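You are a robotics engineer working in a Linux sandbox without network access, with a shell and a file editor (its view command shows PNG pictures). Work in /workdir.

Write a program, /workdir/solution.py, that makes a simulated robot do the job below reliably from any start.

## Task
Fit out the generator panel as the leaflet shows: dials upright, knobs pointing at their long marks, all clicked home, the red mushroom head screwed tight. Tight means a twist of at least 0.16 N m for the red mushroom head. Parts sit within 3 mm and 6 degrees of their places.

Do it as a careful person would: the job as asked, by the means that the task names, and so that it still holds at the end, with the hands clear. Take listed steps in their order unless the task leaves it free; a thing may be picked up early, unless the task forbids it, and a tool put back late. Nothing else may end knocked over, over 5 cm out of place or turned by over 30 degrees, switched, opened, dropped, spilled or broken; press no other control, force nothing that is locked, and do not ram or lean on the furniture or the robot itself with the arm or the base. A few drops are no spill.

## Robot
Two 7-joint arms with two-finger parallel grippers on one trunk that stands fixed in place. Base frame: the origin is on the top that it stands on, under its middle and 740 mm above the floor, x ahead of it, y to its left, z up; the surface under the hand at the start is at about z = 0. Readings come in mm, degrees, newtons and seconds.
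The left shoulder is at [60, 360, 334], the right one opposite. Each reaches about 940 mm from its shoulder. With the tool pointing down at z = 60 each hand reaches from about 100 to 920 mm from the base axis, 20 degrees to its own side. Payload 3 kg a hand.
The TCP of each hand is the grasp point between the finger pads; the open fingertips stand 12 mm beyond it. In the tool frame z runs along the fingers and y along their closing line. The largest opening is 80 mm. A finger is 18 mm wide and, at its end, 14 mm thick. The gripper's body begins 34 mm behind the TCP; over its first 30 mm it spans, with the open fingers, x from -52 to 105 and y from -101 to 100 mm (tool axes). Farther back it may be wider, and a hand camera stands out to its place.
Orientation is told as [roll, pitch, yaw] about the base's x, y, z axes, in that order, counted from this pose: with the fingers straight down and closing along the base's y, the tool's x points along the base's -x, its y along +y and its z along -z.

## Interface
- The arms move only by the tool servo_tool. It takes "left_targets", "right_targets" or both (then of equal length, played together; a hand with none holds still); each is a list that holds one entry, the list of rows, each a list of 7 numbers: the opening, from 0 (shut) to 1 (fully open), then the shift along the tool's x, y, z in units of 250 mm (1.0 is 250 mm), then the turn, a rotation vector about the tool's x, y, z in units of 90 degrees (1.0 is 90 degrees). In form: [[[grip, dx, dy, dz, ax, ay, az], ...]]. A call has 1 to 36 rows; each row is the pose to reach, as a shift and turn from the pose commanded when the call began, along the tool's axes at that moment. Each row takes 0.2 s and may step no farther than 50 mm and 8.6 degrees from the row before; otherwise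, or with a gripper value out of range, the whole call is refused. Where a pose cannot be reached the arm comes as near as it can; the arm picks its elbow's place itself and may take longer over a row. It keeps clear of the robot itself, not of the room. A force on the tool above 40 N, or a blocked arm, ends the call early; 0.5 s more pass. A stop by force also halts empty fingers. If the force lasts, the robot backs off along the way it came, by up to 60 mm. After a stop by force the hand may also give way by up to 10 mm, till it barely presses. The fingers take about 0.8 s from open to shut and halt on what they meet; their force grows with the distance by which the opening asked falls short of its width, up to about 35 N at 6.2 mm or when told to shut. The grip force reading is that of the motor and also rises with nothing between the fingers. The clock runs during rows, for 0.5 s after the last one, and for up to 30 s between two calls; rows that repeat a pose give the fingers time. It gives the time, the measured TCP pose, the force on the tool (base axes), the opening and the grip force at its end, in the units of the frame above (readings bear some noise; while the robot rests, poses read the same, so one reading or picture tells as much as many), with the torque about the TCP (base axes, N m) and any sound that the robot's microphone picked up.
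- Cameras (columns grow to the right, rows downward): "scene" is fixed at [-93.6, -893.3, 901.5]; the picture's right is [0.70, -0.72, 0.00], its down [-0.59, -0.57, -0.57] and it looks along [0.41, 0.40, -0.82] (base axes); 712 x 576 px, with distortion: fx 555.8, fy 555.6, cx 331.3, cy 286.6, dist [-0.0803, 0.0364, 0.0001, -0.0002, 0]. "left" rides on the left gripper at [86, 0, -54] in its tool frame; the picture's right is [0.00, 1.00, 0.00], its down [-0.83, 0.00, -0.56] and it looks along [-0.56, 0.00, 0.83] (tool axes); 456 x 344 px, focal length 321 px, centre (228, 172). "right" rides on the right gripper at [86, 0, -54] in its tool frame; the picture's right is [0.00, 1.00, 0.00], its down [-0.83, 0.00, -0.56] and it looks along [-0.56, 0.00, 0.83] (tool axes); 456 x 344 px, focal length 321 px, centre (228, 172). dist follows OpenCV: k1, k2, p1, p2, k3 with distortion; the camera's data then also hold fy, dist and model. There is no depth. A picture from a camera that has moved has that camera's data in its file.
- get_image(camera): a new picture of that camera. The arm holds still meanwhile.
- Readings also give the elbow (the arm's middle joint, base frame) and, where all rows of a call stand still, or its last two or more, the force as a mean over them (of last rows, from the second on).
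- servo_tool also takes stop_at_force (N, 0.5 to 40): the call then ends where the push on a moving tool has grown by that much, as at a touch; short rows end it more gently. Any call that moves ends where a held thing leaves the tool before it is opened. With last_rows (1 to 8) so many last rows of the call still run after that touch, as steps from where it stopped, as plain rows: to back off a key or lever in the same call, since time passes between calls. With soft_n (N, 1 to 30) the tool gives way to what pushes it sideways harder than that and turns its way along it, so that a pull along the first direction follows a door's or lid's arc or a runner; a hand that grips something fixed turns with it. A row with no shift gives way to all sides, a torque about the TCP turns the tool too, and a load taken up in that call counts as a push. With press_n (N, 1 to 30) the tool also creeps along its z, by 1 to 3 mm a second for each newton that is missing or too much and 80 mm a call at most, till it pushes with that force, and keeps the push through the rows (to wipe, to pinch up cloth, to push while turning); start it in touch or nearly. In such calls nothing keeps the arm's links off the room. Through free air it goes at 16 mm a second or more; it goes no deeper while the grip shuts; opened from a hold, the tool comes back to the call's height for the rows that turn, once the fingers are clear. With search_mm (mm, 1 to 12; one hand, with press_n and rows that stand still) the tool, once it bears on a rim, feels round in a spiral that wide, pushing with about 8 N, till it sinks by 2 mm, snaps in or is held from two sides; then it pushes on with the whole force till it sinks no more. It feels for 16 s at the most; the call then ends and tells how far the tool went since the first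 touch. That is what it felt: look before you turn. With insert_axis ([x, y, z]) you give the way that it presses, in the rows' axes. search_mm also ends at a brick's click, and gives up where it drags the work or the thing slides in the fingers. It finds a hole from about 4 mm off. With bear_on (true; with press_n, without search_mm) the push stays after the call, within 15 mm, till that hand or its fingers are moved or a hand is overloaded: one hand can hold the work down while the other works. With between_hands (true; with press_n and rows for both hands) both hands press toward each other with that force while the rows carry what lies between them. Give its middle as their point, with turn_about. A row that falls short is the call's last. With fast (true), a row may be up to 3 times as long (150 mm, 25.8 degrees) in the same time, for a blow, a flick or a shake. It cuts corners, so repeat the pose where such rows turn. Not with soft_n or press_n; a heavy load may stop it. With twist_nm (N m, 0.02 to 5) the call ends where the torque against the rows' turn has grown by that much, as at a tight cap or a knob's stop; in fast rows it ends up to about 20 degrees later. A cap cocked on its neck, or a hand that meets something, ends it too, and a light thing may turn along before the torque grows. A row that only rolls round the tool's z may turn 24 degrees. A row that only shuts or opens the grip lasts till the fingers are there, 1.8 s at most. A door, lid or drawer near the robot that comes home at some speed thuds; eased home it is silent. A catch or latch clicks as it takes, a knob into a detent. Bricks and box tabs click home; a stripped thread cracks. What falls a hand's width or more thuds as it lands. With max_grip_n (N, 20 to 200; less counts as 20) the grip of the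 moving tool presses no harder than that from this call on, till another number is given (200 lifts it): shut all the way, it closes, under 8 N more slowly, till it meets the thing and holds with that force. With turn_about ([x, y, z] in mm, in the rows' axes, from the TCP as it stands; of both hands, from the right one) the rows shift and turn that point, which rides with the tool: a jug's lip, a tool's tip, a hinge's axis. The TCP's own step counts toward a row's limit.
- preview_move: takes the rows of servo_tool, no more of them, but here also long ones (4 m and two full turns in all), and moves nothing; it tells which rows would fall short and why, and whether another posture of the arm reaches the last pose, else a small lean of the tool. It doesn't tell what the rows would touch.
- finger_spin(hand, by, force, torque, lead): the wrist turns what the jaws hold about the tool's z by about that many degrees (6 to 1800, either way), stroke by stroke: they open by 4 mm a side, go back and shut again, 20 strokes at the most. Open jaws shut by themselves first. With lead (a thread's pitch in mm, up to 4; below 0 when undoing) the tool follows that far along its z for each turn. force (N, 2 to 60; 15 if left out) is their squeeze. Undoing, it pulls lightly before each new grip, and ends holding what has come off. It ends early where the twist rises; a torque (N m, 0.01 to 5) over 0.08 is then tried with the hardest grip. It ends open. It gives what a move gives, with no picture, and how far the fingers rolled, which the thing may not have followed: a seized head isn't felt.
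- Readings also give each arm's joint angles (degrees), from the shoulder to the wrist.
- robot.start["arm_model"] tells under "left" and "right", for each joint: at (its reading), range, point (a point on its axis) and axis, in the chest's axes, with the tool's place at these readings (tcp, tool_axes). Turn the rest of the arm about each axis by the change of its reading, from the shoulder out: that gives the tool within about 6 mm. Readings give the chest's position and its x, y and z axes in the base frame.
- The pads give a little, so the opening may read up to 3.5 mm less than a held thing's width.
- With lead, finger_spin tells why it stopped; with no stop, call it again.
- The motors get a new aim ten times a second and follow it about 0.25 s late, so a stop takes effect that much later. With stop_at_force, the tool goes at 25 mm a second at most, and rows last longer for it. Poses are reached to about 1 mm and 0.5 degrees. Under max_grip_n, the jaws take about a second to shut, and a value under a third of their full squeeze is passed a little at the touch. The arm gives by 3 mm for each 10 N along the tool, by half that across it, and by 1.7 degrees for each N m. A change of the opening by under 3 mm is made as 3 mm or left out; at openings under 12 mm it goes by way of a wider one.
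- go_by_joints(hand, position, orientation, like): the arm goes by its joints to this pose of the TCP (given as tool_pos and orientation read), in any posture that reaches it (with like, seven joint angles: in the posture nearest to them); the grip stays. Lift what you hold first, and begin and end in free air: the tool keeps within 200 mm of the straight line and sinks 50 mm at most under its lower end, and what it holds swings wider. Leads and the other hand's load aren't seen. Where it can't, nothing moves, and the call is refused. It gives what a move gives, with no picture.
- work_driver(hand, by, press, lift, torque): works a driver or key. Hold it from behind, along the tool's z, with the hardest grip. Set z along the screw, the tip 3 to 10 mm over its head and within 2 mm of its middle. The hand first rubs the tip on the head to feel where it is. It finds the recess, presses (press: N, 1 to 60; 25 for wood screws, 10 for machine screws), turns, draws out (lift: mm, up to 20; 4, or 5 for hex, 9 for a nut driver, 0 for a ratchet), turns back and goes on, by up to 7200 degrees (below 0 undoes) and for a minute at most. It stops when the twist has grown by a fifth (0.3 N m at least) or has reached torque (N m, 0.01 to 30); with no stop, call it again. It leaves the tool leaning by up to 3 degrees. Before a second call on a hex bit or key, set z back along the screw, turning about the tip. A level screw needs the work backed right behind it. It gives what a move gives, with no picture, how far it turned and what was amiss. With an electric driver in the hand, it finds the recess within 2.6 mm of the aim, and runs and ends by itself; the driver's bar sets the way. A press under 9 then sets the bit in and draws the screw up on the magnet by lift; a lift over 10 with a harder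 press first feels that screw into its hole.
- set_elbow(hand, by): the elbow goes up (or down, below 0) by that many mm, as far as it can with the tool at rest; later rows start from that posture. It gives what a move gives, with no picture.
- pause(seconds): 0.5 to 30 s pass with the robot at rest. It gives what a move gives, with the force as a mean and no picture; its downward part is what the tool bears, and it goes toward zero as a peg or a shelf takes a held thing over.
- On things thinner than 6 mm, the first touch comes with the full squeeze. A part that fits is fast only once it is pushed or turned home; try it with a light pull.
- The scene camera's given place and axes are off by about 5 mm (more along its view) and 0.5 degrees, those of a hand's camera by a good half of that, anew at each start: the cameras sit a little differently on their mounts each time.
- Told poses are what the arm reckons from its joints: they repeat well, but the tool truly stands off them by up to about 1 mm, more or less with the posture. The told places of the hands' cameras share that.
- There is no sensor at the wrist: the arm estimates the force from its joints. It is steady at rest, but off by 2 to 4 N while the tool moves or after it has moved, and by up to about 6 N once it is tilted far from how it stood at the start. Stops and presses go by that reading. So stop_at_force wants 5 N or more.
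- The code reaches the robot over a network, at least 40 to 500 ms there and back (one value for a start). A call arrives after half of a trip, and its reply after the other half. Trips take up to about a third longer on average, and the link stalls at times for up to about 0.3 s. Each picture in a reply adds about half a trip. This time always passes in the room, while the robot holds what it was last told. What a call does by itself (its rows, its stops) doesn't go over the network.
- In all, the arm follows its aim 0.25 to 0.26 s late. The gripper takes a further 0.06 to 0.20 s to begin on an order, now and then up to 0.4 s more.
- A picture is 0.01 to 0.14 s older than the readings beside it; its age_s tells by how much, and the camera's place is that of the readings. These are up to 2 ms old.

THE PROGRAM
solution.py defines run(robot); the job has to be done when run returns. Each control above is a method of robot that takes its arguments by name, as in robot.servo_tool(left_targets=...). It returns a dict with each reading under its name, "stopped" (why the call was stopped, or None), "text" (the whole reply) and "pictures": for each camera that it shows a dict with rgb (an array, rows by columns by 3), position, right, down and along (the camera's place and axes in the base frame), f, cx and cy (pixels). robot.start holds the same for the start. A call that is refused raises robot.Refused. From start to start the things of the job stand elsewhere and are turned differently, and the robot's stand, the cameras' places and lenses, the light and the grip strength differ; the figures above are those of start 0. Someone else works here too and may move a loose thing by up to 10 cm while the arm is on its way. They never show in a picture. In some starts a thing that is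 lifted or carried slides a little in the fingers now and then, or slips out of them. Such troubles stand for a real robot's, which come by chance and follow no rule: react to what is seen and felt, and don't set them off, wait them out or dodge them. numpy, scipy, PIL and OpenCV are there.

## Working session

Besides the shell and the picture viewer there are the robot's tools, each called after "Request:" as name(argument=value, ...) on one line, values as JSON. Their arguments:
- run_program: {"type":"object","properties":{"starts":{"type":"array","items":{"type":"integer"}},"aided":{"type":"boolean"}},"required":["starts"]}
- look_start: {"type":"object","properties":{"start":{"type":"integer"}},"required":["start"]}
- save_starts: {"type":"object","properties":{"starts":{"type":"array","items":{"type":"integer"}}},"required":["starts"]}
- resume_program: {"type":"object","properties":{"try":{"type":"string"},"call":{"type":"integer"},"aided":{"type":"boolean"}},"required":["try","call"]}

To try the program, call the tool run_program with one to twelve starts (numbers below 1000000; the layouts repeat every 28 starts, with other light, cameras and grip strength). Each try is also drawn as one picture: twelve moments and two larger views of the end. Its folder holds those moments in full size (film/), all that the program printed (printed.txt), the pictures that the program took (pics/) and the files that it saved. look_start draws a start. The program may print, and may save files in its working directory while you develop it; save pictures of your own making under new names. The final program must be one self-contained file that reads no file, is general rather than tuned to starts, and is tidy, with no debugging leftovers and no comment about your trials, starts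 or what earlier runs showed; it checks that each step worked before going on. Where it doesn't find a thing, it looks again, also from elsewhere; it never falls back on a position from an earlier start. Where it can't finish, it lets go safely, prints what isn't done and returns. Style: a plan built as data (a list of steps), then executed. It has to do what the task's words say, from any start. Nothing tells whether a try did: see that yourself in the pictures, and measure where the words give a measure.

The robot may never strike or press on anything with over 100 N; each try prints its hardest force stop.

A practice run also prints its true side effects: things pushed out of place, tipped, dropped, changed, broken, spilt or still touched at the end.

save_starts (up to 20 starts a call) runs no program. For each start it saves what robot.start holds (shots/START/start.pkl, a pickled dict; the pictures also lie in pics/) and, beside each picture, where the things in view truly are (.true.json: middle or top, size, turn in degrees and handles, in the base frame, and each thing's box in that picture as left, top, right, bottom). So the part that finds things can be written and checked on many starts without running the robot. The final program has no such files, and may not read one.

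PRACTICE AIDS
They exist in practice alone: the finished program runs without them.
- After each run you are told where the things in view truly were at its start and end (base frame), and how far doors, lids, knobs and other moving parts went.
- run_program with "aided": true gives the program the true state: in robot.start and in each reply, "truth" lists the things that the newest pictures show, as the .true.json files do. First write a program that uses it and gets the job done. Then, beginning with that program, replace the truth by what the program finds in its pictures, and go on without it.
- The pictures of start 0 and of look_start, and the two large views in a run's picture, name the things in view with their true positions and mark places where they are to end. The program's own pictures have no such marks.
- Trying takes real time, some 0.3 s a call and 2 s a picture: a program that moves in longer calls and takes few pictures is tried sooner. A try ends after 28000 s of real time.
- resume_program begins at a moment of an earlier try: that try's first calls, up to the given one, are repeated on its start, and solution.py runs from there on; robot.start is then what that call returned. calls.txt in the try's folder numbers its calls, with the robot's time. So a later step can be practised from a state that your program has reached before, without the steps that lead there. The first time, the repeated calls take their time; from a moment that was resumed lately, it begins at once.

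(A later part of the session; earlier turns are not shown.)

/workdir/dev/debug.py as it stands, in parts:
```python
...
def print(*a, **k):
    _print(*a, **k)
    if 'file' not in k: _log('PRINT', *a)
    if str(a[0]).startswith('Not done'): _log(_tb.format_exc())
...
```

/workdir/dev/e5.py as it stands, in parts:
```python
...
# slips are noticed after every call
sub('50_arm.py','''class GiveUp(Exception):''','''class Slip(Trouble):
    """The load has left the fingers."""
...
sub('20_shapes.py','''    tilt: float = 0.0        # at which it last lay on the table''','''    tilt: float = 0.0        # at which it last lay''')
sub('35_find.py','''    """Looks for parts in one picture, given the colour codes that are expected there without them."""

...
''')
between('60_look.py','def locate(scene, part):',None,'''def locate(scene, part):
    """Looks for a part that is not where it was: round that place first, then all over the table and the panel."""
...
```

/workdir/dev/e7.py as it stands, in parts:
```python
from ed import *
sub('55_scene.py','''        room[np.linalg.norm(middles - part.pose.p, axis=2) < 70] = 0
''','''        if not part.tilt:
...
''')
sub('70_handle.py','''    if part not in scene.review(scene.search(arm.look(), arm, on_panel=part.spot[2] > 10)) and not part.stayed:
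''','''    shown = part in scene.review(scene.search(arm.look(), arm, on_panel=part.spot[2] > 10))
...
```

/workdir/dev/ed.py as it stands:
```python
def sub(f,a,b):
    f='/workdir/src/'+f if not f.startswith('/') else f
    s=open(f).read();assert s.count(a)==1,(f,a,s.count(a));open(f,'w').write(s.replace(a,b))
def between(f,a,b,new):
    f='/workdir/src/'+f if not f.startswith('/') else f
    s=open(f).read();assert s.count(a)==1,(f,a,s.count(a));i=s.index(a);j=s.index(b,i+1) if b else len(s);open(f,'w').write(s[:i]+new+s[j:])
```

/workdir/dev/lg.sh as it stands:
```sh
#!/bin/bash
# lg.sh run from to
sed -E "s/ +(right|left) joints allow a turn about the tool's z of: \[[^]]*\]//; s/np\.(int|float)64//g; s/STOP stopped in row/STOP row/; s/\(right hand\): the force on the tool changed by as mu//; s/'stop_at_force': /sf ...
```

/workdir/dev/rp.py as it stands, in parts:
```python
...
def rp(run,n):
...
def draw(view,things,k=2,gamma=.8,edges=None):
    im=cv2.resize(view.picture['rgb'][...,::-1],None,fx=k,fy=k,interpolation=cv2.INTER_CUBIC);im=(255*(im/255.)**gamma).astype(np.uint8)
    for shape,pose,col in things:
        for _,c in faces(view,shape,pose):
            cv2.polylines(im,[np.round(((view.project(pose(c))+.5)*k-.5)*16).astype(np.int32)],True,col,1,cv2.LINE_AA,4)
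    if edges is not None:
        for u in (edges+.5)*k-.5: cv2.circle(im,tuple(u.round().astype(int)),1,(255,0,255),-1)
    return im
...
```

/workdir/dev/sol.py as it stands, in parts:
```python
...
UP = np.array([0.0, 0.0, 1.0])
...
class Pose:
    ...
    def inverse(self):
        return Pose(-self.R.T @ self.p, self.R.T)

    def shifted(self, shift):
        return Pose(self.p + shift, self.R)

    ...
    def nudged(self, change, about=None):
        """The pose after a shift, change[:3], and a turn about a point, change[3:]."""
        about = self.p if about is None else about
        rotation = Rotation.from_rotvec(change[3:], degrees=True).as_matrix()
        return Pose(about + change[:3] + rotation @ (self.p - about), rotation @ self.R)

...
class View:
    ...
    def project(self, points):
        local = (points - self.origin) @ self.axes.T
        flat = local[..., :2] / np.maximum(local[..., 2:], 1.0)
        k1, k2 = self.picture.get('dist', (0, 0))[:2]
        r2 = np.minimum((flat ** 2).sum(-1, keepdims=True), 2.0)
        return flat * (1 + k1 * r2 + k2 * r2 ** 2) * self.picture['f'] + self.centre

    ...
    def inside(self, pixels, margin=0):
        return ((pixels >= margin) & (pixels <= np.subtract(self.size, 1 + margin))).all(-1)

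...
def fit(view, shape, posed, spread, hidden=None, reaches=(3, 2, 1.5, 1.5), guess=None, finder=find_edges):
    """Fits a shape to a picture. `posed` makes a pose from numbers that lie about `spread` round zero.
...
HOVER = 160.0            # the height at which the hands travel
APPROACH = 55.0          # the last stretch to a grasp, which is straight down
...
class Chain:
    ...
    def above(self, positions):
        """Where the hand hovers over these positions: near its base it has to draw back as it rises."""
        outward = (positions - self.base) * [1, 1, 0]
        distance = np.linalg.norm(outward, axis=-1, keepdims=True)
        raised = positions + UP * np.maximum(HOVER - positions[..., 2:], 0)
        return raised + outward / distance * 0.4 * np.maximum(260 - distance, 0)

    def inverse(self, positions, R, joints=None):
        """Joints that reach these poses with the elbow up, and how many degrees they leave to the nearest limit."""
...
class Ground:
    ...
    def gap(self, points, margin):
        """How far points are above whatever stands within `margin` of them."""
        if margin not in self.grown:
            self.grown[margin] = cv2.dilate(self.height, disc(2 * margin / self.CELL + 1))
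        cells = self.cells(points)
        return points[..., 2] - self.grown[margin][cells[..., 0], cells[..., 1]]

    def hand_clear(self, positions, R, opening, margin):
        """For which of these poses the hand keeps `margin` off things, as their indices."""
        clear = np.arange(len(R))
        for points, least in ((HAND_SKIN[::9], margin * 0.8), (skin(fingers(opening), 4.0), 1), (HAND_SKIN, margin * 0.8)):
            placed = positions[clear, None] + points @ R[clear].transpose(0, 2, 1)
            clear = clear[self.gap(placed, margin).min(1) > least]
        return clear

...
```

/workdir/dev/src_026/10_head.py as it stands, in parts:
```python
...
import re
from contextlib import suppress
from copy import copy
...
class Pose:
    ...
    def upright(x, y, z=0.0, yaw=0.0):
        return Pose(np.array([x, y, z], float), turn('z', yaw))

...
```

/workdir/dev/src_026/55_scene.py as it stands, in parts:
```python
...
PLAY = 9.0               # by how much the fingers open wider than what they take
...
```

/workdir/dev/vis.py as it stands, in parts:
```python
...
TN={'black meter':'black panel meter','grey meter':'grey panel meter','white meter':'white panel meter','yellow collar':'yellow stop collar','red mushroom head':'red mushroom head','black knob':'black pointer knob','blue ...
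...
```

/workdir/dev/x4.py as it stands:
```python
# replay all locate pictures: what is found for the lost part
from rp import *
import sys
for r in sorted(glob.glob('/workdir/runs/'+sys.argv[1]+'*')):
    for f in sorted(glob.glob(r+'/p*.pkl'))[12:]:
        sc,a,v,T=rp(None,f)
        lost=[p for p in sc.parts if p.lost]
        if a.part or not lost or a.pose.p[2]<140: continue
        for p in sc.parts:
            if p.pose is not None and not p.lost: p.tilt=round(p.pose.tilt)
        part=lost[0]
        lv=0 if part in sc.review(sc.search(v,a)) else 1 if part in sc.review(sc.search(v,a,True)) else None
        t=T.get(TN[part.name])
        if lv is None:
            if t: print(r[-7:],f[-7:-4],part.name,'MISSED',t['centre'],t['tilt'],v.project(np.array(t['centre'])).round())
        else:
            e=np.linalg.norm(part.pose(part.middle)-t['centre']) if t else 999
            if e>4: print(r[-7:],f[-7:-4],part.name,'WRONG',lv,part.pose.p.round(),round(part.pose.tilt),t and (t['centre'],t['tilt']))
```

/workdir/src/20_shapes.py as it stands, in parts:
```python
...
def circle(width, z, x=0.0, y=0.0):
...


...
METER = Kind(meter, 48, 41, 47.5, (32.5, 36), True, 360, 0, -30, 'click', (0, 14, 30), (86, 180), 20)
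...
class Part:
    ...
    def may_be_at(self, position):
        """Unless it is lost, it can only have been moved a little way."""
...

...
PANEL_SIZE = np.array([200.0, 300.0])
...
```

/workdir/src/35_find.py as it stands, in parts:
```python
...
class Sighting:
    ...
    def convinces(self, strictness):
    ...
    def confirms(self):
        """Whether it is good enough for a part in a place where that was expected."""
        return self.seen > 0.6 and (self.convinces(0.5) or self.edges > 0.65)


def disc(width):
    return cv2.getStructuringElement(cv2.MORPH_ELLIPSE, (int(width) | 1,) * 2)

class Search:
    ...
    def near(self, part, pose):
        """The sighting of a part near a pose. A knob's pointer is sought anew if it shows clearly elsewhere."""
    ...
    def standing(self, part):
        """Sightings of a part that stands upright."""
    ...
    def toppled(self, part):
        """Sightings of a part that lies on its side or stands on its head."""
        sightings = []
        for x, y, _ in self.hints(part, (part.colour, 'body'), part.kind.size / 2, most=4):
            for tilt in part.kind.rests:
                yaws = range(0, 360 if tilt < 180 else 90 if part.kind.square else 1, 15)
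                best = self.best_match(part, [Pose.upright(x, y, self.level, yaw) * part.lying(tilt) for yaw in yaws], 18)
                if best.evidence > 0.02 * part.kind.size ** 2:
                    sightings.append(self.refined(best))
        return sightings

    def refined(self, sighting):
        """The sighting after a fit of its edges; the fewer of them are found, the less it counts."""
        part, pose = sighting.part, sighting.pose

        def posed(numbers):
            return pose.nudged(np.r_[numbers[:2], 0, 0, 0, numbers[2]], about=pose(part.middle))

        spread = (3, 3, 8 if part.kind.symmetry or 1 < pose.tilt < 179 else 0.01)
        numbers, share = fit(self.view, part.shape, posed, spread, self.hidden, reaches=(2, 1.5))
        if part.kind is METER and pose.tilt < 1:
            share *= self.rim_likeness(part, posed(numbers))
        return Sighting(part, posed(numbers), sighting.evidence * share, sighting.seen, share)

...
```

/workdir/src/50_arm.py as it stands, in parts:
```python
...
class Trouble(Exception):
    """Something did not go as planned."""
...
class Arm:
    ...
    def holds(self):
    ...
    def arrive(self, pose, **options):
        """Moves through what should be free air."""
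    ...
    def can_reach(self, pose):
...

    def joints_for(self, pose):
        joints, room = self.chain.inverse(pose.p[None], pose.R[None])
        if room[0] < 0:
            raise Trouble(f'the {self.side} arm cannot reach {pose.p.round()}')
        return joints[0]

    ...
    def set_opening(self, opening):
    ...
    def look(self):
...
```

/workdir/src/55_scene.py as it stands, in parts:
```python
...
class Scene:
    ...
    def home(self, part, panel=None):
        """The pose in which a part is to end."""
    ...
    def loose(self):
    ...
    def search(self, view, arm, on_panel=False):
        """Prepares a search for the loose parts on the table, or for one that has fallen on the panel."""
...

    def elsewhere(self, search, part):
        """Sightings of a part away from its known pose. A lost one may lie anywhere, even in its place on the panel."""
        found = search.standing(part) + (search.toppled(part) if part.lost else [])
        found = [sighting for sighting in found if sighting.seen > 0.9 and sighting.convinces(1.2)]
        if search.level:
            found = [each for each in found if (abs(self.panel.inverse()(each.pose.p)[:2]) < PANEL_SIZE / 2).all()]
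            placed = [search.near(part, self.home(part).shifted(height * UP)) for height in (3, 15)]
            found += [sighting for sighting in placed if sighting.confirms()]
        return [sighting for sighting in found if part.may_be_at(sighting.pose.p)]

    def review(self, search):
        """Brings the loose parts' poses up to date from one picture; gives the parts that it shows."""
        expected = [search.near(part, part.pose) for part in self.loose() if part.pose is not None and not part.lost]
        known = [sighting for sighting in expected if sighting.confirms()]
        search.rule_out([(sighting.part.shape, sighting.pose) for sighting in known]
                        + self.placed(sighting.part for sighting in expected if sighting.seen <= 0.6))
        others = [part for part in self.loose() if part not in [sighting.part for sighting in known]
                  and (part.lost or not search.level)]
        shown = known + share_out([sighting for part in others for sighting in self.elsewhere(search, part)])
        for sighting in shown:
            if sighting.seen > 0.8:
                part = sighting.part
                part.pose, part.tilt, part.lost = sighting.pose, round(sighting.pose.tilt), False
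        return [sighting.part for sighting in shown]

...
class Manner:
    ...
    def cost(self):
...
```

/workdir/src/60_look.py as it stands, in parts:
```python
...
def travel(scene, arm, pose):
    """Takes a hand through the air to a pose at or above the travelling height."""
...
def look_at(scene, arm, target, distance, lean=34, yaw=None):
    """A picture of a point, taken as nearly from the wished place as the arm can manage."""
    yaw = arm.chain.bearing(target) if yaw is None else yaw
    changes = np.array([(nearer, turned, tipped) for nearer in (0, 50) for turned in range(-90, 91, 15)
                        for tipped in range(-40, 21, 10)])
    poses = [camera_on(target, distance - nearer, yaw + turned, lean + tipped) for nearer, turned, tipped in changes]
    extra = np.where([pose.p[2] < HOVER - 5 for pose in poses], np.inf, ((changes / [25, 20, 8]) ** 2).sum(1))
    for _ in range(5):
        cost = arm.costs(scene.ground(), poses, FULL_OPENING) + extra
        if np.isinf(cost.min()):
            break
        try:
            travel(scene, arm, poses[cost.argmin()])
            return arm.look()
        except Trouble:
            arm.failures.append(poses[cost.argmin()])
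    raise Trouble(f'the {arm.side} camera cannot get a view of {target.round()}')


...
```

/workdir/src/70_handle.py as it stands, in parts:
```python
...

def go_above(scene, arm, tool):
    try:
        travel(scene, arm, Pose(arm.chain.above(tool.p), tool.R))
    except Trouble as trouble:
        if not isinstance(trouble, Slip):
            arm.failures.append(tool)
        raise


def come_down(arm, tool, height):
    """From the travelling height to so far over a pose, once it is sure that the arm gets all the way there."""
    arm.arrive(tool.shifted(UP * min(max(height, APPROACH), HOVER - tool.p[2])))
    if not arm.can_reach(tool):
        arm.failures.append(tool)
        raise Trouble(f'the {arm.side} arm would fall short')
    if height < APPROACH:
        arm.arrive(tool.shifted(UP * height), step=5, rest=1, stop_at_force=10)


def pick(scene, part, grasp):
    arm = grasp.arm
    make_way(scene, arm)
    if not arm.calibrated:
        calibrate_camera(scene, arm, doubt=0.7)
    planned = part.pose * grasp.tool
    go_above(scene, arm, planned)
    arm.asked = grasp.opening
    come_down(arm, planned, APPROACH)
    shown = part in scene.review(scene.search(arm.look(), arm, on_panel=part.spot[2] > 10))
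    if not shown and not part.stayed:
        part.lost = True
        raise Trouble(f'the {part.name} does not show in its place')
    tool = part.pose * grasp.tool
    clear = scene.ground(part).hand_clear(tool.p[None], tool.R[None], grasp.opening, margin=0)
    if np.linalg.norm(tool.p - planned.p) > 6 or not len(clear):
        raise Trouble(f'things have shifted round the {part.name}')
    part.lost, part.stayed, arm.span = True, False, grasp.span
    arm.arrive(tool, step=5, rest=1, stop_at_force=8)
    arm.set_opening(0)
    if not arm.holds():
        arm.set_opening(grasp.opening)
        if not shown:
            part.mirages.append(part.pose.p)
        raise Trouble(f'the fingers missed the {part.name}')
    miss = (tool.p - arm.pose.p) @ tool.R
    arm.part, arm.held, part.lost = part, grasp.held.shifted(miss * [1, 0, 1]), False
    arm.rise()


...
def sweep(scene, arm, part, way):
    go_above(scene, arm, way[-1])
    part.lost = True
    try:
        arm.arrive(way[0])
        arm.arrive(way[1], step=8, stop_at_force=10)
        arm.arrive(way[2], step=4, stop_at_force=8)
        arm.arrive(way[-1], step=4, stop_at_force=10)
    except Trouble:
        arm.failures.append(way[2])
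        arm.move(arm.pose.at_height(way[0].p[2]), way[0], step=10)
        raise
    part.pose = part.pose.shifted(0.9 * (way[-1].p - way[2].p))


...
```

```bash
cd /workdir/dev; cat > e8.py <<'E'
from ed import *
between('55_scene.py','    def elsewhere(self, search, part):','    def review(','''    def elsewhere(self, search, part):
        """Sightings of a part away from its known pose. A lost one may lie anywhere, even in its place on the panel."""
        found = search.standing(part) + (search.toppled(part) if part.lost else [])
        found = [sighting for sighting in found if sighting.seen > 0.9 and part.may_be_at(sighting.pose.p)]
        if not search.level:
            return [each for each in found if each.convinces(1.2) and (each.pose.tilt < 1 or each.edges > 0.72)]
        over = [each for each in found if (abs(self.panel.inverse()(each.pose.p)[:2]) < PANEL_SIZE / 2).all()]
        return [each for each in over if each.convinces(0.8)] + search.sunk(part, self.home(part))

''')
sub('55_scene.py','''                part.pose, part.tilt, part.lost = sighting.pose, round(sighting.pose.tilt), False
''','''                part.pose, part.lost = sighting.pose, False
                part.tilt = round(part.pose.tilt) if part.pose.tilt > 45 else 0
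''')
between('35_find.py','    def refined(self, sighting):','        if part.kind is METER and pose.tilt < 1:','''    def sunk(self, part, home):
        """Sightings of a part that has dropped into its place; a square one may have stuck there, cocked."""
        cocked = [home.shifted(22 * UP).nudged(np.r_[0, 0, 0, axis * tilt], about=home(part.middle) + 22 * UP)
                  for axis in np.eye(3)[:2] for tilt in (-32, -14, 14, 32)]
        sightings = [self.near(part, pose) for pose in [home.shifted(3 * UP)] + cocked * part.kind.square]
        return [sighting for sighting in sightings if sighting.confirms()]

    def refined(self, sighting):
        """The sighting after a fit of its edges; the fewer of them are found, the less it counts."""
        part, pose = sighting.part, sighting.pose

        def posed(numbers):
            return pose.nudged(numbers, about=pose(part.middle))

        cocked = 1 < pose.tilt < 45
        spread = np.maximum([3, 3, *np.multiply(cocked, (4, 8, 8)), 8 * bool(part.kind.symmetry or 1 < pose.tilt < 179)], 1e-3)
        numbers, share = fit(self.view, part.shape, posed, spread, self.hidden, (4, 3) * cocked + (2, 1.5))
''')
sub('35_find.py','cocked = 1 < pose.tilt < 45','cocked = bool(1 < pose.tilt < 45)')
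E
python e8.py; cd ..; ./build.sh d dev/drop.py; cd dev; cat > x7.py <<'E'
from rp import *
ims=[]
for run,n,m,name in (('027_start14',14,19,'grey meter'),('027_start3',14,15,'grey meter'),('027_start9',14,15,'grey meter'),('027_start14',117,127,'black button'),('027_start5',63,64,'black knob'),('027_start8',43,44,'black button')):
    pose=None
    for k in (n,m):
        sc,a,v,T=rp(run,k);part=[p for p in sc.parts if p.name==name][0];part.lost=pose is None;part.pose=pose
        ok=part in sc.review(sc.search(v,a,True));t=T.get(TN[name])
        if ok: pose=part.pose
        print(run,k,ok,ok and (pose(part.middle)-t['centre'],round(pose.tilt,1)),t['tilt'],a.pose.p[2].round())
    ims.append(draw(v,[(part.shape,pose,(0,255,0))] if pose else [],k=1))
cv2.imwrite('/workdir/view/a.png',np.vstack([np.hstack(ims[:3]),np.hstack(ims[3:])]))
E
python x7.py
```

```text
027_start14 14 True (array([-1.6 ,  0.23,  0.31]), np.float64(20.1)) 19 237.0
027_start14 19 True (array([-1.18,  0.32,  0.26]), np.float64(19.6)) 19 152.0
027_start3 14 True (array([-0.08, -0.17,  0.91]), np.float64(17.0)) 16 237.0
027_start3 15 True (array([-0.6 ,  0.3 ,  0.89]), np.float64(16.3)) 16 151.0
027_start9 14 True (array([-0.22,  0.21,  0.74]), np.float64(37.5)) 38 237.0
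027_start9 15 True (array([-0.59,  0.06, -0.39]), np.float64(37.4)) 38 237.0
027_start14 117 True (array([-1.75,  0.08,  4.95]), np.float64(7.6)) 10 237.0
027_start14 127 True (array([-5.53,  0.37,  5.12]), np.float64(4.8)) 10 126.0
027_start5 63 True (array([-0.56,  0.67, -0.5 ]), np.float64(0.0)) 0 237.0
027_start5 64 True (array([-0.4 ,  0.47, -0.5 ]), np.float64(0.0)) 0 237.0
027_start8 43 True (array([ 0.33, -0.28,  2.  ]), np.float64(0.0)) 0 238.0
027_start8 44 True (array([ 0.28, -0.17,  2.  ]), np.float64(0.0)) 0 125.0
```

```bash
cd /workdir; grep -c . solution.py
```

```text
1601
```

Request:
run_program(starts=[5,9,14,13,15,19], aided=true)

```text
start 5: the program ran to its end; ended at 514 s after 251 calls; force stops 0; side effects: none; picture: runs/028_start5/film.png
truly, at the start (base frame, mm): yellow stop collar middle [487.0, -153.0, 5.0], turned -104.0 degrees; black panel meter middle [133.0, -83.0, 21.0], turned -65.0 degrees; grey panel meter middle [493.0, -67.0, 21.0], turned -103.0 degrees; white panel meter middle [385.0, -52.0, 21.0], turned -105.0 degrees; white pilot lamp middle [362.0, -657.0, 19.0], turned -88.0 degrees; yellow pilot lamp middle [201.0, -490.0, 19.0], turned -69.0 degrees; green pilot lamp middle [287.0, -549.0, 19.0], turned -100.0 degrees; blue pilot lamp middle [468.0, -594.0, 19.0], turned -91.0 degrees; red pilot lamp middle [417.0, -538.0, 19.0], turned -91.0 degrees; square green pushbutton middle [348.0, -554.0, 19.0], turned -87.0 degrees; square red pushbutton middle [470.0, -545.0, 19.0], turned -123.0 degrees; square black pushbutton middle [141.0, -529.0, 19.0], turned -94.0 degrees; black pointer knob middle [168.0, -232.0, 10.0], turned -58.0 degrees; blue pointer knob middle [294.0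, -79.0, 10.0], turned -99.0 degrees; red mushroom head middle [370.0, -139.0, 13.0], turned -96.0 degrees; teal caddy middle [333.0, 125.0, 14.0], turned -90.0 degrees
truly, at the end (base frame, mm): yellow stop collar middle [391.0, -462.0, 55.0], turned 64.0 degrees; grey panel meter middle [390.0, -316.0, 41.0], turned -90.0 degrees; white panel meter middle [385.0, -52.0, 21.0], turned -105.0 degrees; white pilot lamp middle [362.0, -657.0, 19.0], turned -88.0 degrees; yellow pilot lamp middle [201.0, -490.0, 19.0], turned -69.0 degrees; green pilot lamp middle [287.0, -549.0, 19.0], turned -100.0 degrees; blue pilot lamp middle [468.0, -594.0, 19.0], turned -91.0 degrees; red pilot lamp middle [325.0, -466.0, 45.0], turned -64.0 degrees; square green pushbutton middle [348.0, -554.0, 19.0], turned -87.0 degrees; square red pushbutton middle [470.0, -545.0, 19.0], turned -123.0 degrees; square black pushbutton middle [268.0, -350.0, 45.0], turned 0.0 degrees; black pointer knob middle [268.0, -408.0, 60.0], turned -89.0 degrees; blue pointer knob middle [294.0, -79.0, 10.0], turned -99.0 degrees; red mushroom head middle [390.0, -462.0, 78.0], turned -173.0 degrees
grey meter: the grey meter slipped out of the fingers
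yellow collar: the yellow collar slipped out of the fingers
red mushroom head: the red mushroom head slipped out of the fingers
red lamp: the red lamp slipped out of the fingers
black button: the black button slipped out of the fingers
black knob: the black knob slipped out of the fingers

start 9: the program ran to its end; ended at 650 s after 312 calls; force stops 0; side effects: none; picture: runs/028_start9/film.png
truly, at the start (base frame, mm): yellow stop collar middle [480.0, -139.0, 5.0], turned -72.0 degrees; black panel meter middle [120.0, -93.0, 21.0], turned -110.0 degrees; grey panel meter middle [416.0, -45.0, 21.0], turned -83.0 degrees; white panel meter middle [236.0, -60.0, 21.0], turned -77.0 degrees; white pilot lamp middle [372.0, -616.0, 19.0], turned -103.0 degrees; yellow pilot lamp middle [266.0, -579.0, 19.0], turned -89.0 degrees; green pilot lamp middle [189.0, -641.0, 19.0], turned -117.0 degrees; blue pilot lamp middle [419.0, -542.0, 19.0], turned -90.0 degrees; red pilot lamp middle [165.0, -502.0, 19.0], turned -86.0 degrees; square green pushbutton middle [354.0, -549.0, 19.0], turned -79.0 degrees; square red pushbutton middle [423.0, -646.0, 19.0], turned -77.0 degrees; square black pushbutton middle [212.0, -578.0, 19.0], turned -92.0 degrees; black pointer knob middle [194.0, -246.0, 10.0], turned -102.0 degrees; blue pointer knob middle [205.0, -135.0, 10.0], turned -119.0 degrees; red mushroom head middle [354.0, -136.0, 13.0], turned -92.0 degrees; leaflet middle [592.0, -445.0, 133.0], turned -95.0 degrees
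truly, at the end (base frame, mm): yellow stop collar middle [391.0, -462.0, 55.0], turned 107.0 degrees; black panel meter middle [120.0, -93.0, 21.0], turned -110.0 degrees; grey panel meter middle [390.0, -316.0, 41.0], turned -90.0 degrees; white panel meter middle [236.0, -60.0, 21.0], turned -77.0 degrees; white pilot lamp middle [372.0, -616.0, 19.0], turned -103.0 degrees; yellow pilot lamp middle [266.0, -579.0, 19.0], turned -89.0 degrees; green pilot lamp middle [325.0, -350.0, 45.0], turned -56.0 degrees; blue pilot lamp middle [419.0, -542.0, 19.0], turned -90.0 degrees; red pilot lamp middle [165.0, -502.0, 19.0], turned -86.0 degrees; square green pushbutton middle [354.0, -549.0, 19.0], turned -79.0 degrees; square red pushbutton middle [423.0, -646.0, 19.0], turned -77.0 degrees; square black pushbutton middle [268.0, -350.0, 45.0], turned -91.0 degrees; black pointer knob middle [268.0, -408.0, 60.0], turned -89.0 degrees; blue pointer knob middle [205.0, -135.0, 10.0], turned -119.0 degrees; red mushroom head middle [390.0, -462.0, 78.0], turned -78.0 degrees
grey meter: the grey meter slipped out of the fingers
red mushroom head: the red mushroom head slipped out of the fingers
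green lamp: the green lamp slipped out of the fingers
black button: the black button slipped out of the fingers
black knob: the black knob slipped out of the fingers
black knob: things have shifted round the black knob
black knob: the fingers missed the black knob

start 14: the program ran to its end; ended at 690 s after 335 calls; force stops 0; side effects: gp knob black on the floor; gp mushroom on the floor; picture: runs/028_start14/film.png
truly, at the start (base frame, mm): yellow stop collar middle [465.0, -136.0, 5.0], turned -96.0 degrees; black panel meter middle [251.0, -64.0, 21.0], turned -128.0 degrees; grey panel meter middle [416.0, -56.0, 21.0], turned -108.0 degrees; white panel meter middle [345.0, -33.0, 21.0], turned -92.0 degrees; white pilot lamp middle [346.0, -640.0, 19.0], turned -79.0 degrees; yellow pilot lamp middle [239.0, -562.0, 19.0], turned -92.0 degrees; green pilot lamp middle [114.0, -577.0, 19.0], turned -86.0 degrees; blue pilot lamp middle [412.0, -544.0, 19.0], turned -109.0 degrees; red pilot lamp middle [408.0, -636.0, 19.0], turned -84.0 degrees; square green pushbutton middle [464.0, -454.0, 19.0], turned -73.0 degrees; square red pushbutton middle [504.0, -556.0, 19.0], turned -116.0 degrees; square black pushbutton middle [179.0, -550.0, 19.0], turned -100.0 degrees; black pointer knob middle [191.0, -238.0, 10.0], turned -84.0 degrees; red mushroom head middle [372.0, -131.0, 13.0], turned -86.0 degrees; leaflet middle [615.0, -275.0, 133.0], turned -93.0 degrees; teal caddy middle [333.0, 125.0, 14.0], turned -90.0 degrees
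truly, at the end (base frame, mm): yellow stop collar middle [390.0, -463.0, 55.0], turned -141.0 degrees; black panel meter middle [251.0, -64.0, 21.0], turned -128.0 degrees; grey panel meter middle [390.0, -316.0, 41.0], turned -90.0 degrees; white panel meter middle [345.0, -33.0, 21.0], turned -92.0 degrees; white pilot lamp middle [346.0, -640.0, 19.0], turned -79.0 degrees; yellow pilot lamp middle [239.0, -562.0, 19.0], turned -92.0 degrees; green pilot lamp middle [325.0, -350.0, 45.0], turned -125.0 degrees; blue pilot lamp middle [412.0, -544.0, 19.0], turned -109.0 degrees; red pilot lamp middle [408.0, -636.0, 19.0], turned -84.0 degrees; square green pushbutton middle [464.0, -454.0, 19.0], turned -73.0 degrees; square red pushbutton middle [504.0, -556.0, 19.0], turned -116.0 degrees; square black pushbutton middle [268.0, -350.0, 45.0], turned 0.0 degrees; black pointer knob middle [-244.0, -347.0, -730.0], turned -125.0 degrees; blue pointer knob middle [188.0, -132.0, 10.0], turned -94.0 degrees
grey meter: the grey meter slipped out of the fingers
red mushroom head: the red mushroom head slipped out of the fingers
X red mushroom head the red mushroom head is not in sight
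green lamp: the green lamp slipped out of the fingers
black button: the black button slipped out of the fingers
black knob: the left hand stopped 7 mm short: None
black knob: the black knob slipped out of the fingers
black knob: the black knob does not show in its place
X black knob the black knob is not in sight

start 13: the program ran to its end; ended at 681 s after 317 calls; force stops 1, the hardest at 40 N; side effects: none; picture: runs/028_start13/film.png
truly, at the start (base frame, mm): yellow stop collar middle [494.0, -243.0, 5.0], turned -88.0 degrees; black panel meter middle [221.0, -144.0, 21.0], turned -81.0 degrees; grey panel meter middle [446.0, -137.0, 21.0], turned -79.0 degrees; white panel meter middle [319.0, -140.0, 21.0], turned -107.0 degrees; white pilot lamp middle [344.0, -749.0, 19.0], turned -96.0 degrees; yellow pilot lamp middle [247.0, -674.0, 19.0], turned -91.0 degrees; green pilot lamp middle [304.0, -661.0, 19.0], turned -72.0 degrees; blue pilot lamp middle [421.0, -688.0, 19.0], turned -83.0 degrees; red pilot lamp middle [238.0, -720.0, 19.0], turned -83.0 degrees; square green pushbutton middle [358.0, -676.0, 19.0], turned -95.0 degrees; square red pushbutton middle [428.0, -745.0, 19.0], turned -86.0 degrees; square black pushbutton middle [151.0, -535.0, 19.0], turned -91.0 degrees; black pointer knob middle [296.0, -212.0, 10.0], turned -123.0 degrees; blue pointer knob middle [191.0, -219.0, 10.0], turned -115.0 degrees; red mushroom head middle [366.0, -240.0, 13.0], turned -97.0 degrees; teal caddy middle [333.0, 25.0, 14.0], turned -90.0 degrees
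truly, at the end (base frame, mm): yellow stop collar middle [390.0, -561.0, 55.0], turned -82.0 degrees; black panel meter middle [221.0, -144.0, 21.0], turned -81.0 degrees; grey panel meter middle [390.0, -416.0, 41.0], turned -90.0 degrees; white panel meter middle [319.0, -140.0, 21.0], turned -107.0 degrees; white pilot lamp middle [332.0, -315.0, 63.0], turned -19.0 degrees; yellow pilot lamp middle [247.0, -674.0, 19.0], turned -91.0 degrees; green pilot lamp middle [304.0, -661.0, 19.0], turned -72.0 degrees; blue pilot lamp middle [421.0, -688.0, 19.0], turned -83.0 degrees; red pilot lamp middle [238.0, -720.0, 19.0], turned -83.0 degrees; square green pushbutton middle [268.0, -334.0, 45.0], turned -90.0 degrees; square red pushbutton middle [428.0, -745.0, 19.0], turned -86.0 degrees; square black pushbutton middle [151.0, -535.0, 19.0], turned -91.0 degrees; black pointer knob middle [268.0, -508.0, 60.0], turned -90.0 degrees; blue pointer knob middle [191.0, -219.0, 10.0], turned -115.0 degrees; red mushroom head middle [390.0, -562.0, 78.0], turned 147.0 degrees
grey meter: the grey meter slipped out of the fingers
red mushroom head: the red mushroom head slipped out of the fingers
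white lamp: things have shifted round the white lamp
white lamp: the white lamp slipped out of the fingers
white lamp: the white lamp does not show in its place
X white lamp the white lamp is not in sight
green button: the green button slipped out of the fingers
green button: the right hand stopped 3 mm short: stopped in row 13 (right hand): the force on the tool changed by as much as was asked; the commanded pose now lies on the row's line, as far along as the tool got
green button: the green button slipped out of the fingers
green button: the green button does not show in its place
black knob: the black knob slipped out of the fingers
black knob: the black knob does not show in its place

start 15: the program ran to its end; ended at 513 s after 265 calls; force stops 0; side effects: none; picture: runs/028_start15/film.png
truly, at the start (base frame, mm): yellow stop collar middle [439.0, -263.0, 5.0], turned -109.0 degrees; black panel meter middle [178.0, -217.0, 21.0], turned -78.0 degrees; grey panel meter middle [472.0, -135.0, 21.0], turned -64.0 degrees; white panel meter middle [367.0, -162.0, 21.0], turned -80.0 degrees; white pilot lamp middle [408.0, -755.0, 19.0], turned -100.0 degrees; yellow pilot lamp middle [180.0, -610.0, 19.0], turned -90.0 degrees; green pilot lamp middle [240.0, -723.0, 19.0], turned -89.0 degrees; blue pilot lamp middle [296.0, -654.0, 19.0], turned -127.0 degrees; red pilot lamp middle [325.0, -744.0, 19.0], turned -117.0 degrees; square green pushbutton middle [371.0, -665.0, 19.0], turned -95.0 degrees; square red pushbutton middle [488.0, -700.0, 19.0], turned -104.0 degrees; square black pushbutton middle [108.0, -619.0, 19.0], turned -129.0 degrees; black pointer knob middle [301.0, -230.0, 10.0], turned -80.0 degrees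; blue pointer knob middle [288.0, -179.0, 10.0], turned -101.0 degrees; red mushroom head middle [366.0, -245.0, 13.0], turned -72.0 degrees; teal caddy middle [333.0, 25.0, 14.0], turned -90.0 degrees
truly, at the end (base frame, mm): yellow stop collar middle [390.0, -562.0, 55.0], turned -177.0 degrees; black panel meter middle [178.0, -217.0, 21.0], turned -78.0 degrees; grey panel meter middle [390.0, -416.0, 41.0], turned -90.0 degrees; white panel meter middle [367.0, -162.0, 21.0], turned -80.0 degrees; white pilot lamp middle [408.0, -755.0, 19.0], turned -100.0 degrees; blue pilot lamp middle [296.0, -654.0, 19.0], turned -127.0 degrees; red pilot lamp middle [325.0, -566.0, 45.0], turned -93.0 degrees; square green pushbutton middle [268.0, -334.0, 45.0], turned 0.0 degrees; square red pushbutton middle [488.0, -700.0, 19.0], turned -104.0 degrees; black pointer knob middle [268.0, -508.0, 60.0], turned -90.0 degrees; blue pointer knob middle [288.0, -179.0, 10.0], turned -101.0 degrees; red mushroom head middle [384.0, -491.0, 29.0], turned -26.0 degrees
grey meter: the grey meter does not show in its place
grey meter: the grey meter slipped out of the fingers
red mushroom head: the red mushroom head slipped out of the fingers
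X red mushroom head the red mushroom head is not in sight
red lamp: the red lamp slipped out of the fingers
green button: the green button slipped out of the fingers
black knob: the black knob slipped out of the fingers

start 19: the program ran to its end; ended at 771 s after 313 calls; force stops 0; side effects: none; picture: runs/028_start19/film.png
truly, at the start (base frame, mm): yellow stop collar middle [447.0, -236.0, 5.0], turned -68.0 degrees; grey panel meter middle [400.0, -149.0, 21.0], turned -58.0 degrees; white panel meter middle [307.0, -158.0, 21.0], turned -112.0 degrees; white pilot lamp middle [360.0, -753.0, 19.0], turned -74.0 degrees; yellow pilot lamp middle [169.0, -542.0, 19.0], turned -52.0 degrees; green pilot lamp middle [238.0, -732.0, 19.0], turned -90.0 degrees; blue pilot lamp middle [406.0, -689.0, 19.0], turned -103.0 degrees; red pilot lamp middle [230.0, -651.0, 19.0], turned -57.0 degrees; square green pushbutton middle [347.0, -656.0, 19.0], turned -61.0 degrees; square red pushbutton middle [432.0, -736.0, 19.0], turned -96.0 degrees; square black pushbutton middle [169.0, -679.0, 19.0], turned -57.0 degrees; black pointer knob middle [290.0, -225.0, 10.0], turned -104.0 degrees; blue pointer knob middle [241.0, -207.0, 10.0], turned -93.0 degrees; red mushroom head middle [371.0, -232.0, 13.0], turned -87.0 degrees; teal caddy middle [333.0, 25.0, 14.0], turned -90.0 degrees; swab tube middle [433.0, 180.0, 40.0], turned -90.0 degrees
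truly, at the end (base frame, mm): yellow stop collar middle [390.0, -561.0, 55.0], turned -18.0 degrees; black panel meter middle [180.0, -209.0, 21.0], turned -86.0 degrees; grey panel meter middle [390.0, -416.0, 41.0], turned -90.0 degrees; white panel meter middle [406.0, -184.0, 21.0], turned -116.0 degrees; white pilot lamp middle [325.0, -334.0, 45.0], turned -11.0 degrees; yellow pilot lamp middle [169.0, -542.0, 19.0], turned -52.0 degrees; green pilot lamp middle [238.0, -732.0, 19.0], turned -90.0 degrees; blue pilot lamp middle [406.0, -689.0, 19.0], turned -103.0 degrees; red pilot lamp middle [230.0, -651.0, 19.0], turned -57.0 degrees; square green pushbutton middle [347.0, -656.0, 19.0], turned -61.0 degrees; square red pushbutton middle [432.0, -736.0, 19.0], turned -96.0 degrees; square black pushbutton middle [268.0, -450.0, 45.0], turned 0.0 degrees; black pointer knob middle [268.0, -508.0, 60.0], turned -89.0 degrees; blue pointer knob middle [241.0, -207.0, 10.0], turned -93.0 degrees; red mushroom head middle [390.0, -562.0, 78.0], turned 100.0 degrees
grey meter: the grey meter slipped out of the fingers
yellow collar: the yellow collar slipped out of the fingers
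red mushroom head: the red mushroom head slipped out of the fingers
white lamp: the white lamp slipped out of the fingers
black button: the black button slipped out of the fingers
black knob: the black knob slipped out of the fingers
black knob: the right hand stopped 15 mm short: stopped in row 8 (right hand): the force on the tool changed by as much as was asked; the commanded pose now lies on the row's line, as far along as the tool got
black knob: the right hand stopped 13 mm short: stopped in row 8 (right hand): the force on the tool changed by as much as was asked; the commanded pose now lies on the row's line, as far along as the tool got
black knob: the right hand stopped 11 mm short: stopped in row 9 (right hand): the force on the tool changed by as much as was asked; the commanded pose now lies on the row's line, as far along as the tool got
black knob: the right hand stopped 9 mm short: stopped in row 9 (right hand): the force on the tool changed by as much as was asked; the commanded pose now lies on the row's line, as far along as the tool got
black knob: the black knob does not show in its place
```

```bash
cd /workdir/dev; f(){ ./lg.sh $1 0 999 190 | sed -n "/===== $2/,/===== $3/p" | grep -E "FAKE|plan_grasp|PRINT|review.*err|passed|STOP" | sed -E 's/review .*(black knob err|white lamp err)/review \1/; s/ \([0-9.]+s\)//' | cut -c1-150 | head -$4; }; f 028_start13 "white lamp" green 12; echo; f 028_start14 "black knob" zzz 16; echo; f 028_start19 "black knob" zzz 24 | tail -19
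```

```text
[117  404s] plan_grasp white lamp cost 0.6 right [ 344.9 -749.7   41.2] y-52.5 l25.0 r-0.0 direct tilt 0.0
[121  411s] review white lamp err [ 0.1 -0.7  0. ] yaw 0.0 tilt 0.0/0 foot 0.0/0.0
[121  411s] PRINT white lamp: things have shifted round the white lamp
[121  413s] plan_grasp white lamp cost 0.6 right [ 290.1 -759.7   41.2] y-60.0 l25.0 r0.0 direct tilt 0
[126  419s] review white lamp err [-0.2 -1.1  0. ] yaw -0.0 tilt 0.0/0 foot 0.0/0.0; yellow lamp; green lamp; red lamp; green button
[135  436s] FAKE SLIP white lamp
[136  437s] PRINT white lamp: the white lamp slipped out of the fingers
[152  470s] review white lamp err [ 8.9 13.5  9. ] yaw -0.0 tilt 0.0/61 foot 50.0/34.0
[152  472s] plan_grasp white lamp cost 0.8 right [ 337.9 -313.5   91.2] y7.5 l25.0 r-0.0 direct tilt 0
[156  478s] PRINT white lamp: the white lamp does not show in its place
[190  575s] PRINT X white lamp the white lamp is not in sight

[220  540s] plan_grasp black knob cost 11.4 left [ 190.4 -237.7   18.2] y-172.8 l5.0 r0.0 RELAY tilt 0
[225  555s] review black knob err [-1.2  0.5 -0.5] yaw -0.0 tilt 0.0/0 foot 0.0/0.0
[226  559s] PRINT black knob: the left hand stopped 7 mm short: None
[231  574s] review black knob err [-0.9 -0.3 -0.5] yaw 0.3 tilt 0.0/0 foot 0.0/0.0
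[231  577s] plan_grasp black knob cost 11.3 left [ 190.1 -238.3   17.5] y-173.7 l-0.0 r-0.0 RELAY tilt 0
[236  590s] review black knob err [-1.   0.8 -0.5] yaw 0.4 tilt 0.0/0 foot 0.0/0.0
[244  614s]    l servo [ 356.2 -120.5   17.8] y-120.1 l0.1 r-0.0 w24.6 F [-1.3  0.3  1.1] {sf(6)} STOP row 11 (left hand): the force on the tool chang
[246  620s] plan_grasp black knob cost 9.6 right [ 356.  -120.    17.5] y112.5 l0.0 r0.0 RELAY tilt 0
[251  633s] review black knob err [-1.3 -0.6 -0.5] yaw 1.1 tilt 0.0/0 foot 0.0/0.0
[259  657s]    r servo [137.9  11.8  17.3] y142.1 l0.0 r0.4 w24.2 F [-0.4  0.1  1.6] {sf(6)} STOP row 11  
[261  662s] plan_grasp black knob cost 1.4 right [138.   12.   20.4] y60.0 l30.0 r0.0 direct tilt 0
[267  671s] review black knob err [-1.4  0.1 -0.5] yaw -0.3 tilt 0.0/0 foot 0.0/0.0
[274  689s] FAKE SLIP black knob
[275  690s] PRINT black knob: the black knob slipped out of the fingers
[294  732s] review black knob err [ 778.5 -352.   744.1] yaw -146.2 tilt 96.0/0 foot 15.1/-740.0
[294  737s] plan_grasp black knob cost 25.9 right [ 530.2 -698.9   18.4] y178.8 l45.0 r0.0 RELAY tilt 96

[231  674s] FAKE SLIP black knob
[232  675s] PRINT black knob: the black knob slipped out of the fingers
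[235  680s] review black knob err [0.7 0.7 1.1] yaw -3.0 tilt 96.0/96 foot 65.1/43.0
[235  682s] plan_grasp black knob cost 20.6 right [ 318.2 -465.    68. ] y-9.0 l50.0 r0.0 RELAY tilt 96
[239  688s] review black knob err [0.8 0.8 1.1] yaw -2.7 tilt 96.0/96 foot 65.1/43.0
[246  709s]    r servo [ 378.2 -225.2   46.4] y-142.3 l-26.0 r0.0 w26.5 F [0.6 1.5 0.5] {sf(10)} STOP row 8 c 
[246  709s] PRINT black knob: the right hand stopped 15 mm short: stopped in row 8 ch as was asked; the commanded pose now lies on the row's line, as 
[250  718s]    r servo [ 378.1 -224.3   44. ] y-142.3 l-25.8 r-0.3 w26.5 F [-1.5  0.5  1.1] {sf(10)} STOP row 8 c 
[250  718s] PRINT black knob: the right hand stopped 13 mm short: stopped in row 8 ch as was asked; the commanded pose now lies on the row's line, as 
[254  729s]    r servo [ 378.  -224.4   42.2] y-142.6 l-26.0 r-0.2 w26.5 F [-1.  -0.8  0.8] {sf(10)} STOP row 9 c 
[254  729s] PRINT black knob: the right hand stopped 11 mm short: stopped in row 9 ch as was asked; the commanded pose now lies on the row's line, as 
[258  738s]    r servo [ 378.  -224.8   39.7] y-142.6 l-26.0 r0.1 w26.5 F [-0.2  0.1  1.9] {sf(10)} STOP row 9 c 
[258  738s] PRINT black knob: the right hand stopped 9 mm short: stopped in row 9 ch as was asked; the commanded pose now lies on the row's line, as f
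[263  752s]    r servo [ 378.4 -224.4   25.7] y-142.5 l-25.9 r0.0 w26.5 F [-0.4  0.4  3. ] {sf(6)} STOP row 6 c 
[268  764s] review black knob err [ 0.8 -0.3 -0.7] yaw 169.1 tilt 180.0/0 foot 18.8/0.0
[268  767s] plan_grasp black knob cost 42.3 left [ 381.8 -222.3   15.3] y-118.9 l0.0 r0.0 RELAY tilt 180
[273  777s] PRINT black knob: the black knob does not show in its place
[277  788s] review black knob err [ 0.9  0.1 -0.7] yaw 169.6 tilt 180.0/0 foot 18.8/0.0
[277  791s] plan_grasp black knob cost 42.3 left [ 381.9 -221.9   15.3] y-118.4 l0.0 r0.0 RELAY tilt 180
```

```bash
cd /workdir/dev; ./lg.sh 028_start19 0 999 150 | grep -E "MOVED"; cat > x8.py <<'E'
from rp import *
out={}
for r in sorted(glob.glob('/workdir/runs/028*')+glob.glob('/workdir/runs/025_start3')):
    fs=sorted(glob.glob(r+'/p*.pkl'))[7:]
    for f in fs[:: 1 if '025' in r or r.endswith('19') else 4]:
        sc,a,v,T=rp(None,f)
        if a.part or a.pose.p[2]<140 or sc.leaflet is None: continue
        se=None
        for part in sc.parts[-2:]:
            t=T.get(TN[part.name])
            if not t or t['centre'][2]>20 or t['centre'][2]<0 or not v.inside(v.project(np.array(t['centre'])),40): continue
            se=se or sc.search(v,a)
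            best=lambda F:max([s for s in F if np.linalg.norm(s.pose(part.middle)-t['centre'])<8 and s.seen>.9],key=evidence_of,default=None)
            s,u=best(se.standing(part)),best(se.toppled(part))
            if s and u: out.setdefault((part.name,t['tilt']),[]).append((round(u.evidence/s.evidence,2),round(s.edges,2)))
for k,x in out.items(): print(k,len(x),[(float(a),float(b)) for a,b in sorted(x)[-5:]],'min edges',min(b for a,b in x))
E
time python x8.py
```

```text
[207  610s] MOVED white panel meter [ 307. -158.   21.] [ 366. -177.   21.] 0
[208  610s] MOVED white panel meter [ 366. -177.   21.] [ 399. -188.   21.] 0
[262  749s] MOVED white panel meter [ 403. -186.   21.] [ 406. -184.   21.] 0
[284  808s] MOVED black pointer knob [ 381. -222.   10.] [ 379. -226.   10.] 2
('black knob', 0) 32 [(0.88, 1.0), (0.91, 1.0), (0.93, 1.0), (1.03, 0.98), (1.04, 0.92)] min edges 0.92
('blue knob', 0) 30 [(0.95, 1.0), (0.96, 1.0), (0.96, 1.0), (0.96, 1.0), (0.98, 1.0)] min edges 0.94
('blue knob', 180) 2 [(1.98, 0.63), (2.56, 0.5)] min edges 0.5
('blue knob', 96) 3 [(3.48, 0.3), (3.72, 0.25), (4.39, 0.24)] min edges 0.24
('black knob', 96) 1 [(2.44, 0.41)] min edges 0.41
real	0m24.762s
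user	0m24.704s
sys	0m0.168s
```

```bash
cd /workdir/dev; cat > e9.py <<'E'
from ed import *
sub('10_head.py','from contextlib import suppress','from contextlib import contextmanager, suppress')
sub('50_arm.py','''    def joints_for(self, pose):''','''    @contextmanager
    def aiming_at(self, pose):
        """Whatever keeps the arm from this pose counts against it in later choices."""
        try:
            yield
        except Trouble as trouble:
            if not isinstance(trouble, Slip):
                self.failures.append(pose)
            raise

    def joints_for(self, pose):''')
between('70_handle.py','def go_above(','def pick(','''def go_above(scene, arm, tool):
    with arm.aiming_at(tool):
        travel(scene, arm, Pose(arm.chain.above(tool.p), tool.R))


def come_down(arm, tool, height):
    """From the travelling height to so far over a pose, once it is sure that the arm gets all the way there."""
    with arm.aiming_at(tool):
        arm.arrive(tool.shifted(UP * min(max(height, APPROACH), HOVER - tool.p[2])))
        if not arm.can_reach(tool):
            raise Trouble(f'the {arm.side} arm would fall short')
        if height < APPROACH:
            arm.arrive(tool.shifted(UP * height), step=5, rest=1, stop_at_force=10)


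def check_room(scene, part, tool, opening):
    """Makes sure that nothing has come to stand where the hand and the part are to be."""
    ground = scene.ground(part)
    under = ground.gap((tool(np.zeros((1, 3))) + circle(part.kind.size, 0)), 0)
    if under.min() < 0 or not len(ground.hand_clear(tool.p[None], tool.R[None], opening, margin=0)):
        raise Trouble(f'things have shifted round the {part.name}')


''')
between('70_handle.py','''    clear = scene.ground(part).hand_clear''','''    arm.set_opening(0)
    if not arm.holds():''','''    if np.linalg.norm(tool.p - planned.p) > 6:
        raise Trouble(f'the {part.name} has shifted')
    check_room(scene, part, tool, grasp.opening)
    part.lost, part.stayed, arm.span = True, False, grasp.span
    with arm.aiming_at(tool):
        arm.arrive(tool, step=5, rest=1, stop_at_force=8)
''')
sub('70_handle.py','''    go_above(scene, arm, tool)
    come_down(arm, tool, 12)
''','''    go_above(scene, arm, tool)
    scene.review(scene.search(arm.look(), arm))
    check_room(scene, part, tool, arm.span + PLAY)
    come_down(arm, tool, 12)
''')
sub('60_look.py','''        try:
            travel(scene, arm, poses[cost.argmin()])
            return arm.look()
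        except Trouble:
            arm.failures.append(poses[cost.argmin()])
''','''        with suppress(Trouble), arm.aiming_at(poses[cost.argmin()]):
            travel(scene, arm, poses[cost.argmin()])
            return arm.look()
''')
sub('70_handle.py','''    try:
        arm.arrive(way[0])
        arm.arrive(way[1], step=8, stop_at_force=10)
        arm.arrive(way[2], step=4, stop_at_force=8)
        arm.arrive(way[-1], step=4, stop_at_force=10)
    except Trouble:
        arm.failures.append(way[2])
''','''    try:
        with arm.aiming_at(way[2]):
            arm.arrive(way[0])
            arm.arrive(way[1], step=8, stop_at_force=10)
            arm.arrive(way[2], step=4, stop_at_force=8)
            arm.arrive(way[-1], step=4, stop_at_force=10)
    except Trouble:
''')
sub('35_find.py','''                if best.evidence > 0.02 * part.kind.size ** 2:
                    sightings.append(self.refined(best))
        return sightings

    def sunk''','''                if best.evidence > 0.02 * part.kind.size ** 2:
                    sightings.append(self.refined(replace(best, evidence=0.8 * best.evidence)))
        return sightings

    def sunk''')
sub('35_find.py','''"""Sightings of a part that lies on its side or stands on its head."""''','''"""Sightings of a part that lies on its side or stands on its head; in doubt it is taken to be upright."""''')
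sub('35_find.py','''        return self.seen > 0.6 and (self.convinces(0.5) or self.edges > 0.65)
''','''        return self.seen > 0.6 and (self.convinces(0.5) or self.edges > 0.65)

    def refutes(self):
        return self.seen > 0.95 and self.edges < 0.3 and not self.convinces(0.2)
''')
sub('55_scene.py','''        for sighting in shown:
            if sighting.seen > 0.8:''','''        for sighting in expected:
            sighting.part.lost = sighting.refutes()
        for sighting in shown:
            if sighting.seen > 0.8:''')
E
python e9.py; cd ..; ./build.sh d; sed -n '/^def check_room/,/^def cheapest_pose/p' src/70_handle.py; cd dev; cat > x9.py <<'E'
from rp import *
import sys
n=0;bad=0
for r in sorted(glob.glob('/workdir/runs/026*'))[int(sys.argv[1])::2]:
    for f in sorted(glob.glob(r+'/p*.pkl'))[12:]:
        sc,a,v,T=rp(None,f)
        if sc.leaflet is None or (a.part and a.pose.p[2]<140): continue
        se=sc.search(v,a)
        for p in sc.loose():
            if p.pose is None or p.lost: continue
            s=se.near(p,p.pose);n+=s.seen>.95
            if s.refutes():
                t=T.get(TN[p.name]);e=t and np.linalg.norm(p.pose(p.middle)-t['centre']).round()
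                print(r[-2:],f[-7:-4],p.name,p.pose.p.round(),'true err',e,v.project(p.pose.p).round())
print(n)
E
(python x9.py 0 > /tmp/a0 & python x9.py 1 > /tmp/a1; wait); cat /tmp/a0 /tmp/a1 | head -40
```

```text
def check_room(scene, part, tool, opening):
    """Makes sure that nothing has come to stand where the hand and the part are to be."""
    ground = scene.ground(part)
    under = ground.gap((tool(np.zeros((1, 3))) + circle(part.kind.size, 0)), 0)
    if under.min() < 0 or not len(ground.hand_clear(tool.p[None], tool.R[None], opening, margin=0)):
        raise Trouble(f'things have shifted round the {part.name}')


def pick(scene, part, grasp):
    arm = grasp.arm
    make_way(scene, arm)
    if not arm.calibrated:
        calibrate_camera(scene, arm, doubt=0.7)
    planned = part.pose * grasp.tool
    go_above(scene, arm, planned)
    arm.asked = grasp.opening
    come_down(arm, planned, APPROACH)
    shown = part in scene.review(scene.search(arm.look(), arm, on_panel=part.spot[2] > 10))
    if not shown and not part.stayed:
        part.lost = True
        raise Trouble(f'the {part.name} does not show in its place')
    tool = part.pose * grasp.tool
    if np.linalg.norm(tool.p - planned.p) > 6:
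        raise Trouble(f'the {part.name} has shifted')
    check_room(scene, part, tool, grasp.opening)
    part.lost, part.stayed, arm.span = True, False, grasp.span
    with arm.aiming_at(tool):
        arm.arrive(tool, step=5, rest=1, stop_at_force=8)
    arm.set_opening(0)
    if not arm.holds():
        arm.set_opening(grasp.opening)
        if not shown:
            part.mirages.append(part.pose.p)
        raise Trouble(f'the fingers missed the {part.name}')
    miss = (tool.p - arm.pose.p) @ tool.R
    arm.part, arm.held, part.lost = part, grasp.held.shifted(miss * [1, 0, 1]), False
    arm.rise()


def cheapest_pose(scene, arm, poses, extra=0.0):
48 021 red mushroom head [ 378. -130.    0.] true err 65.0 [226. 171.]
181
49 017 yellow collar [ 448. -259.    0.] true err 17.0 [155. 128.]
227
```

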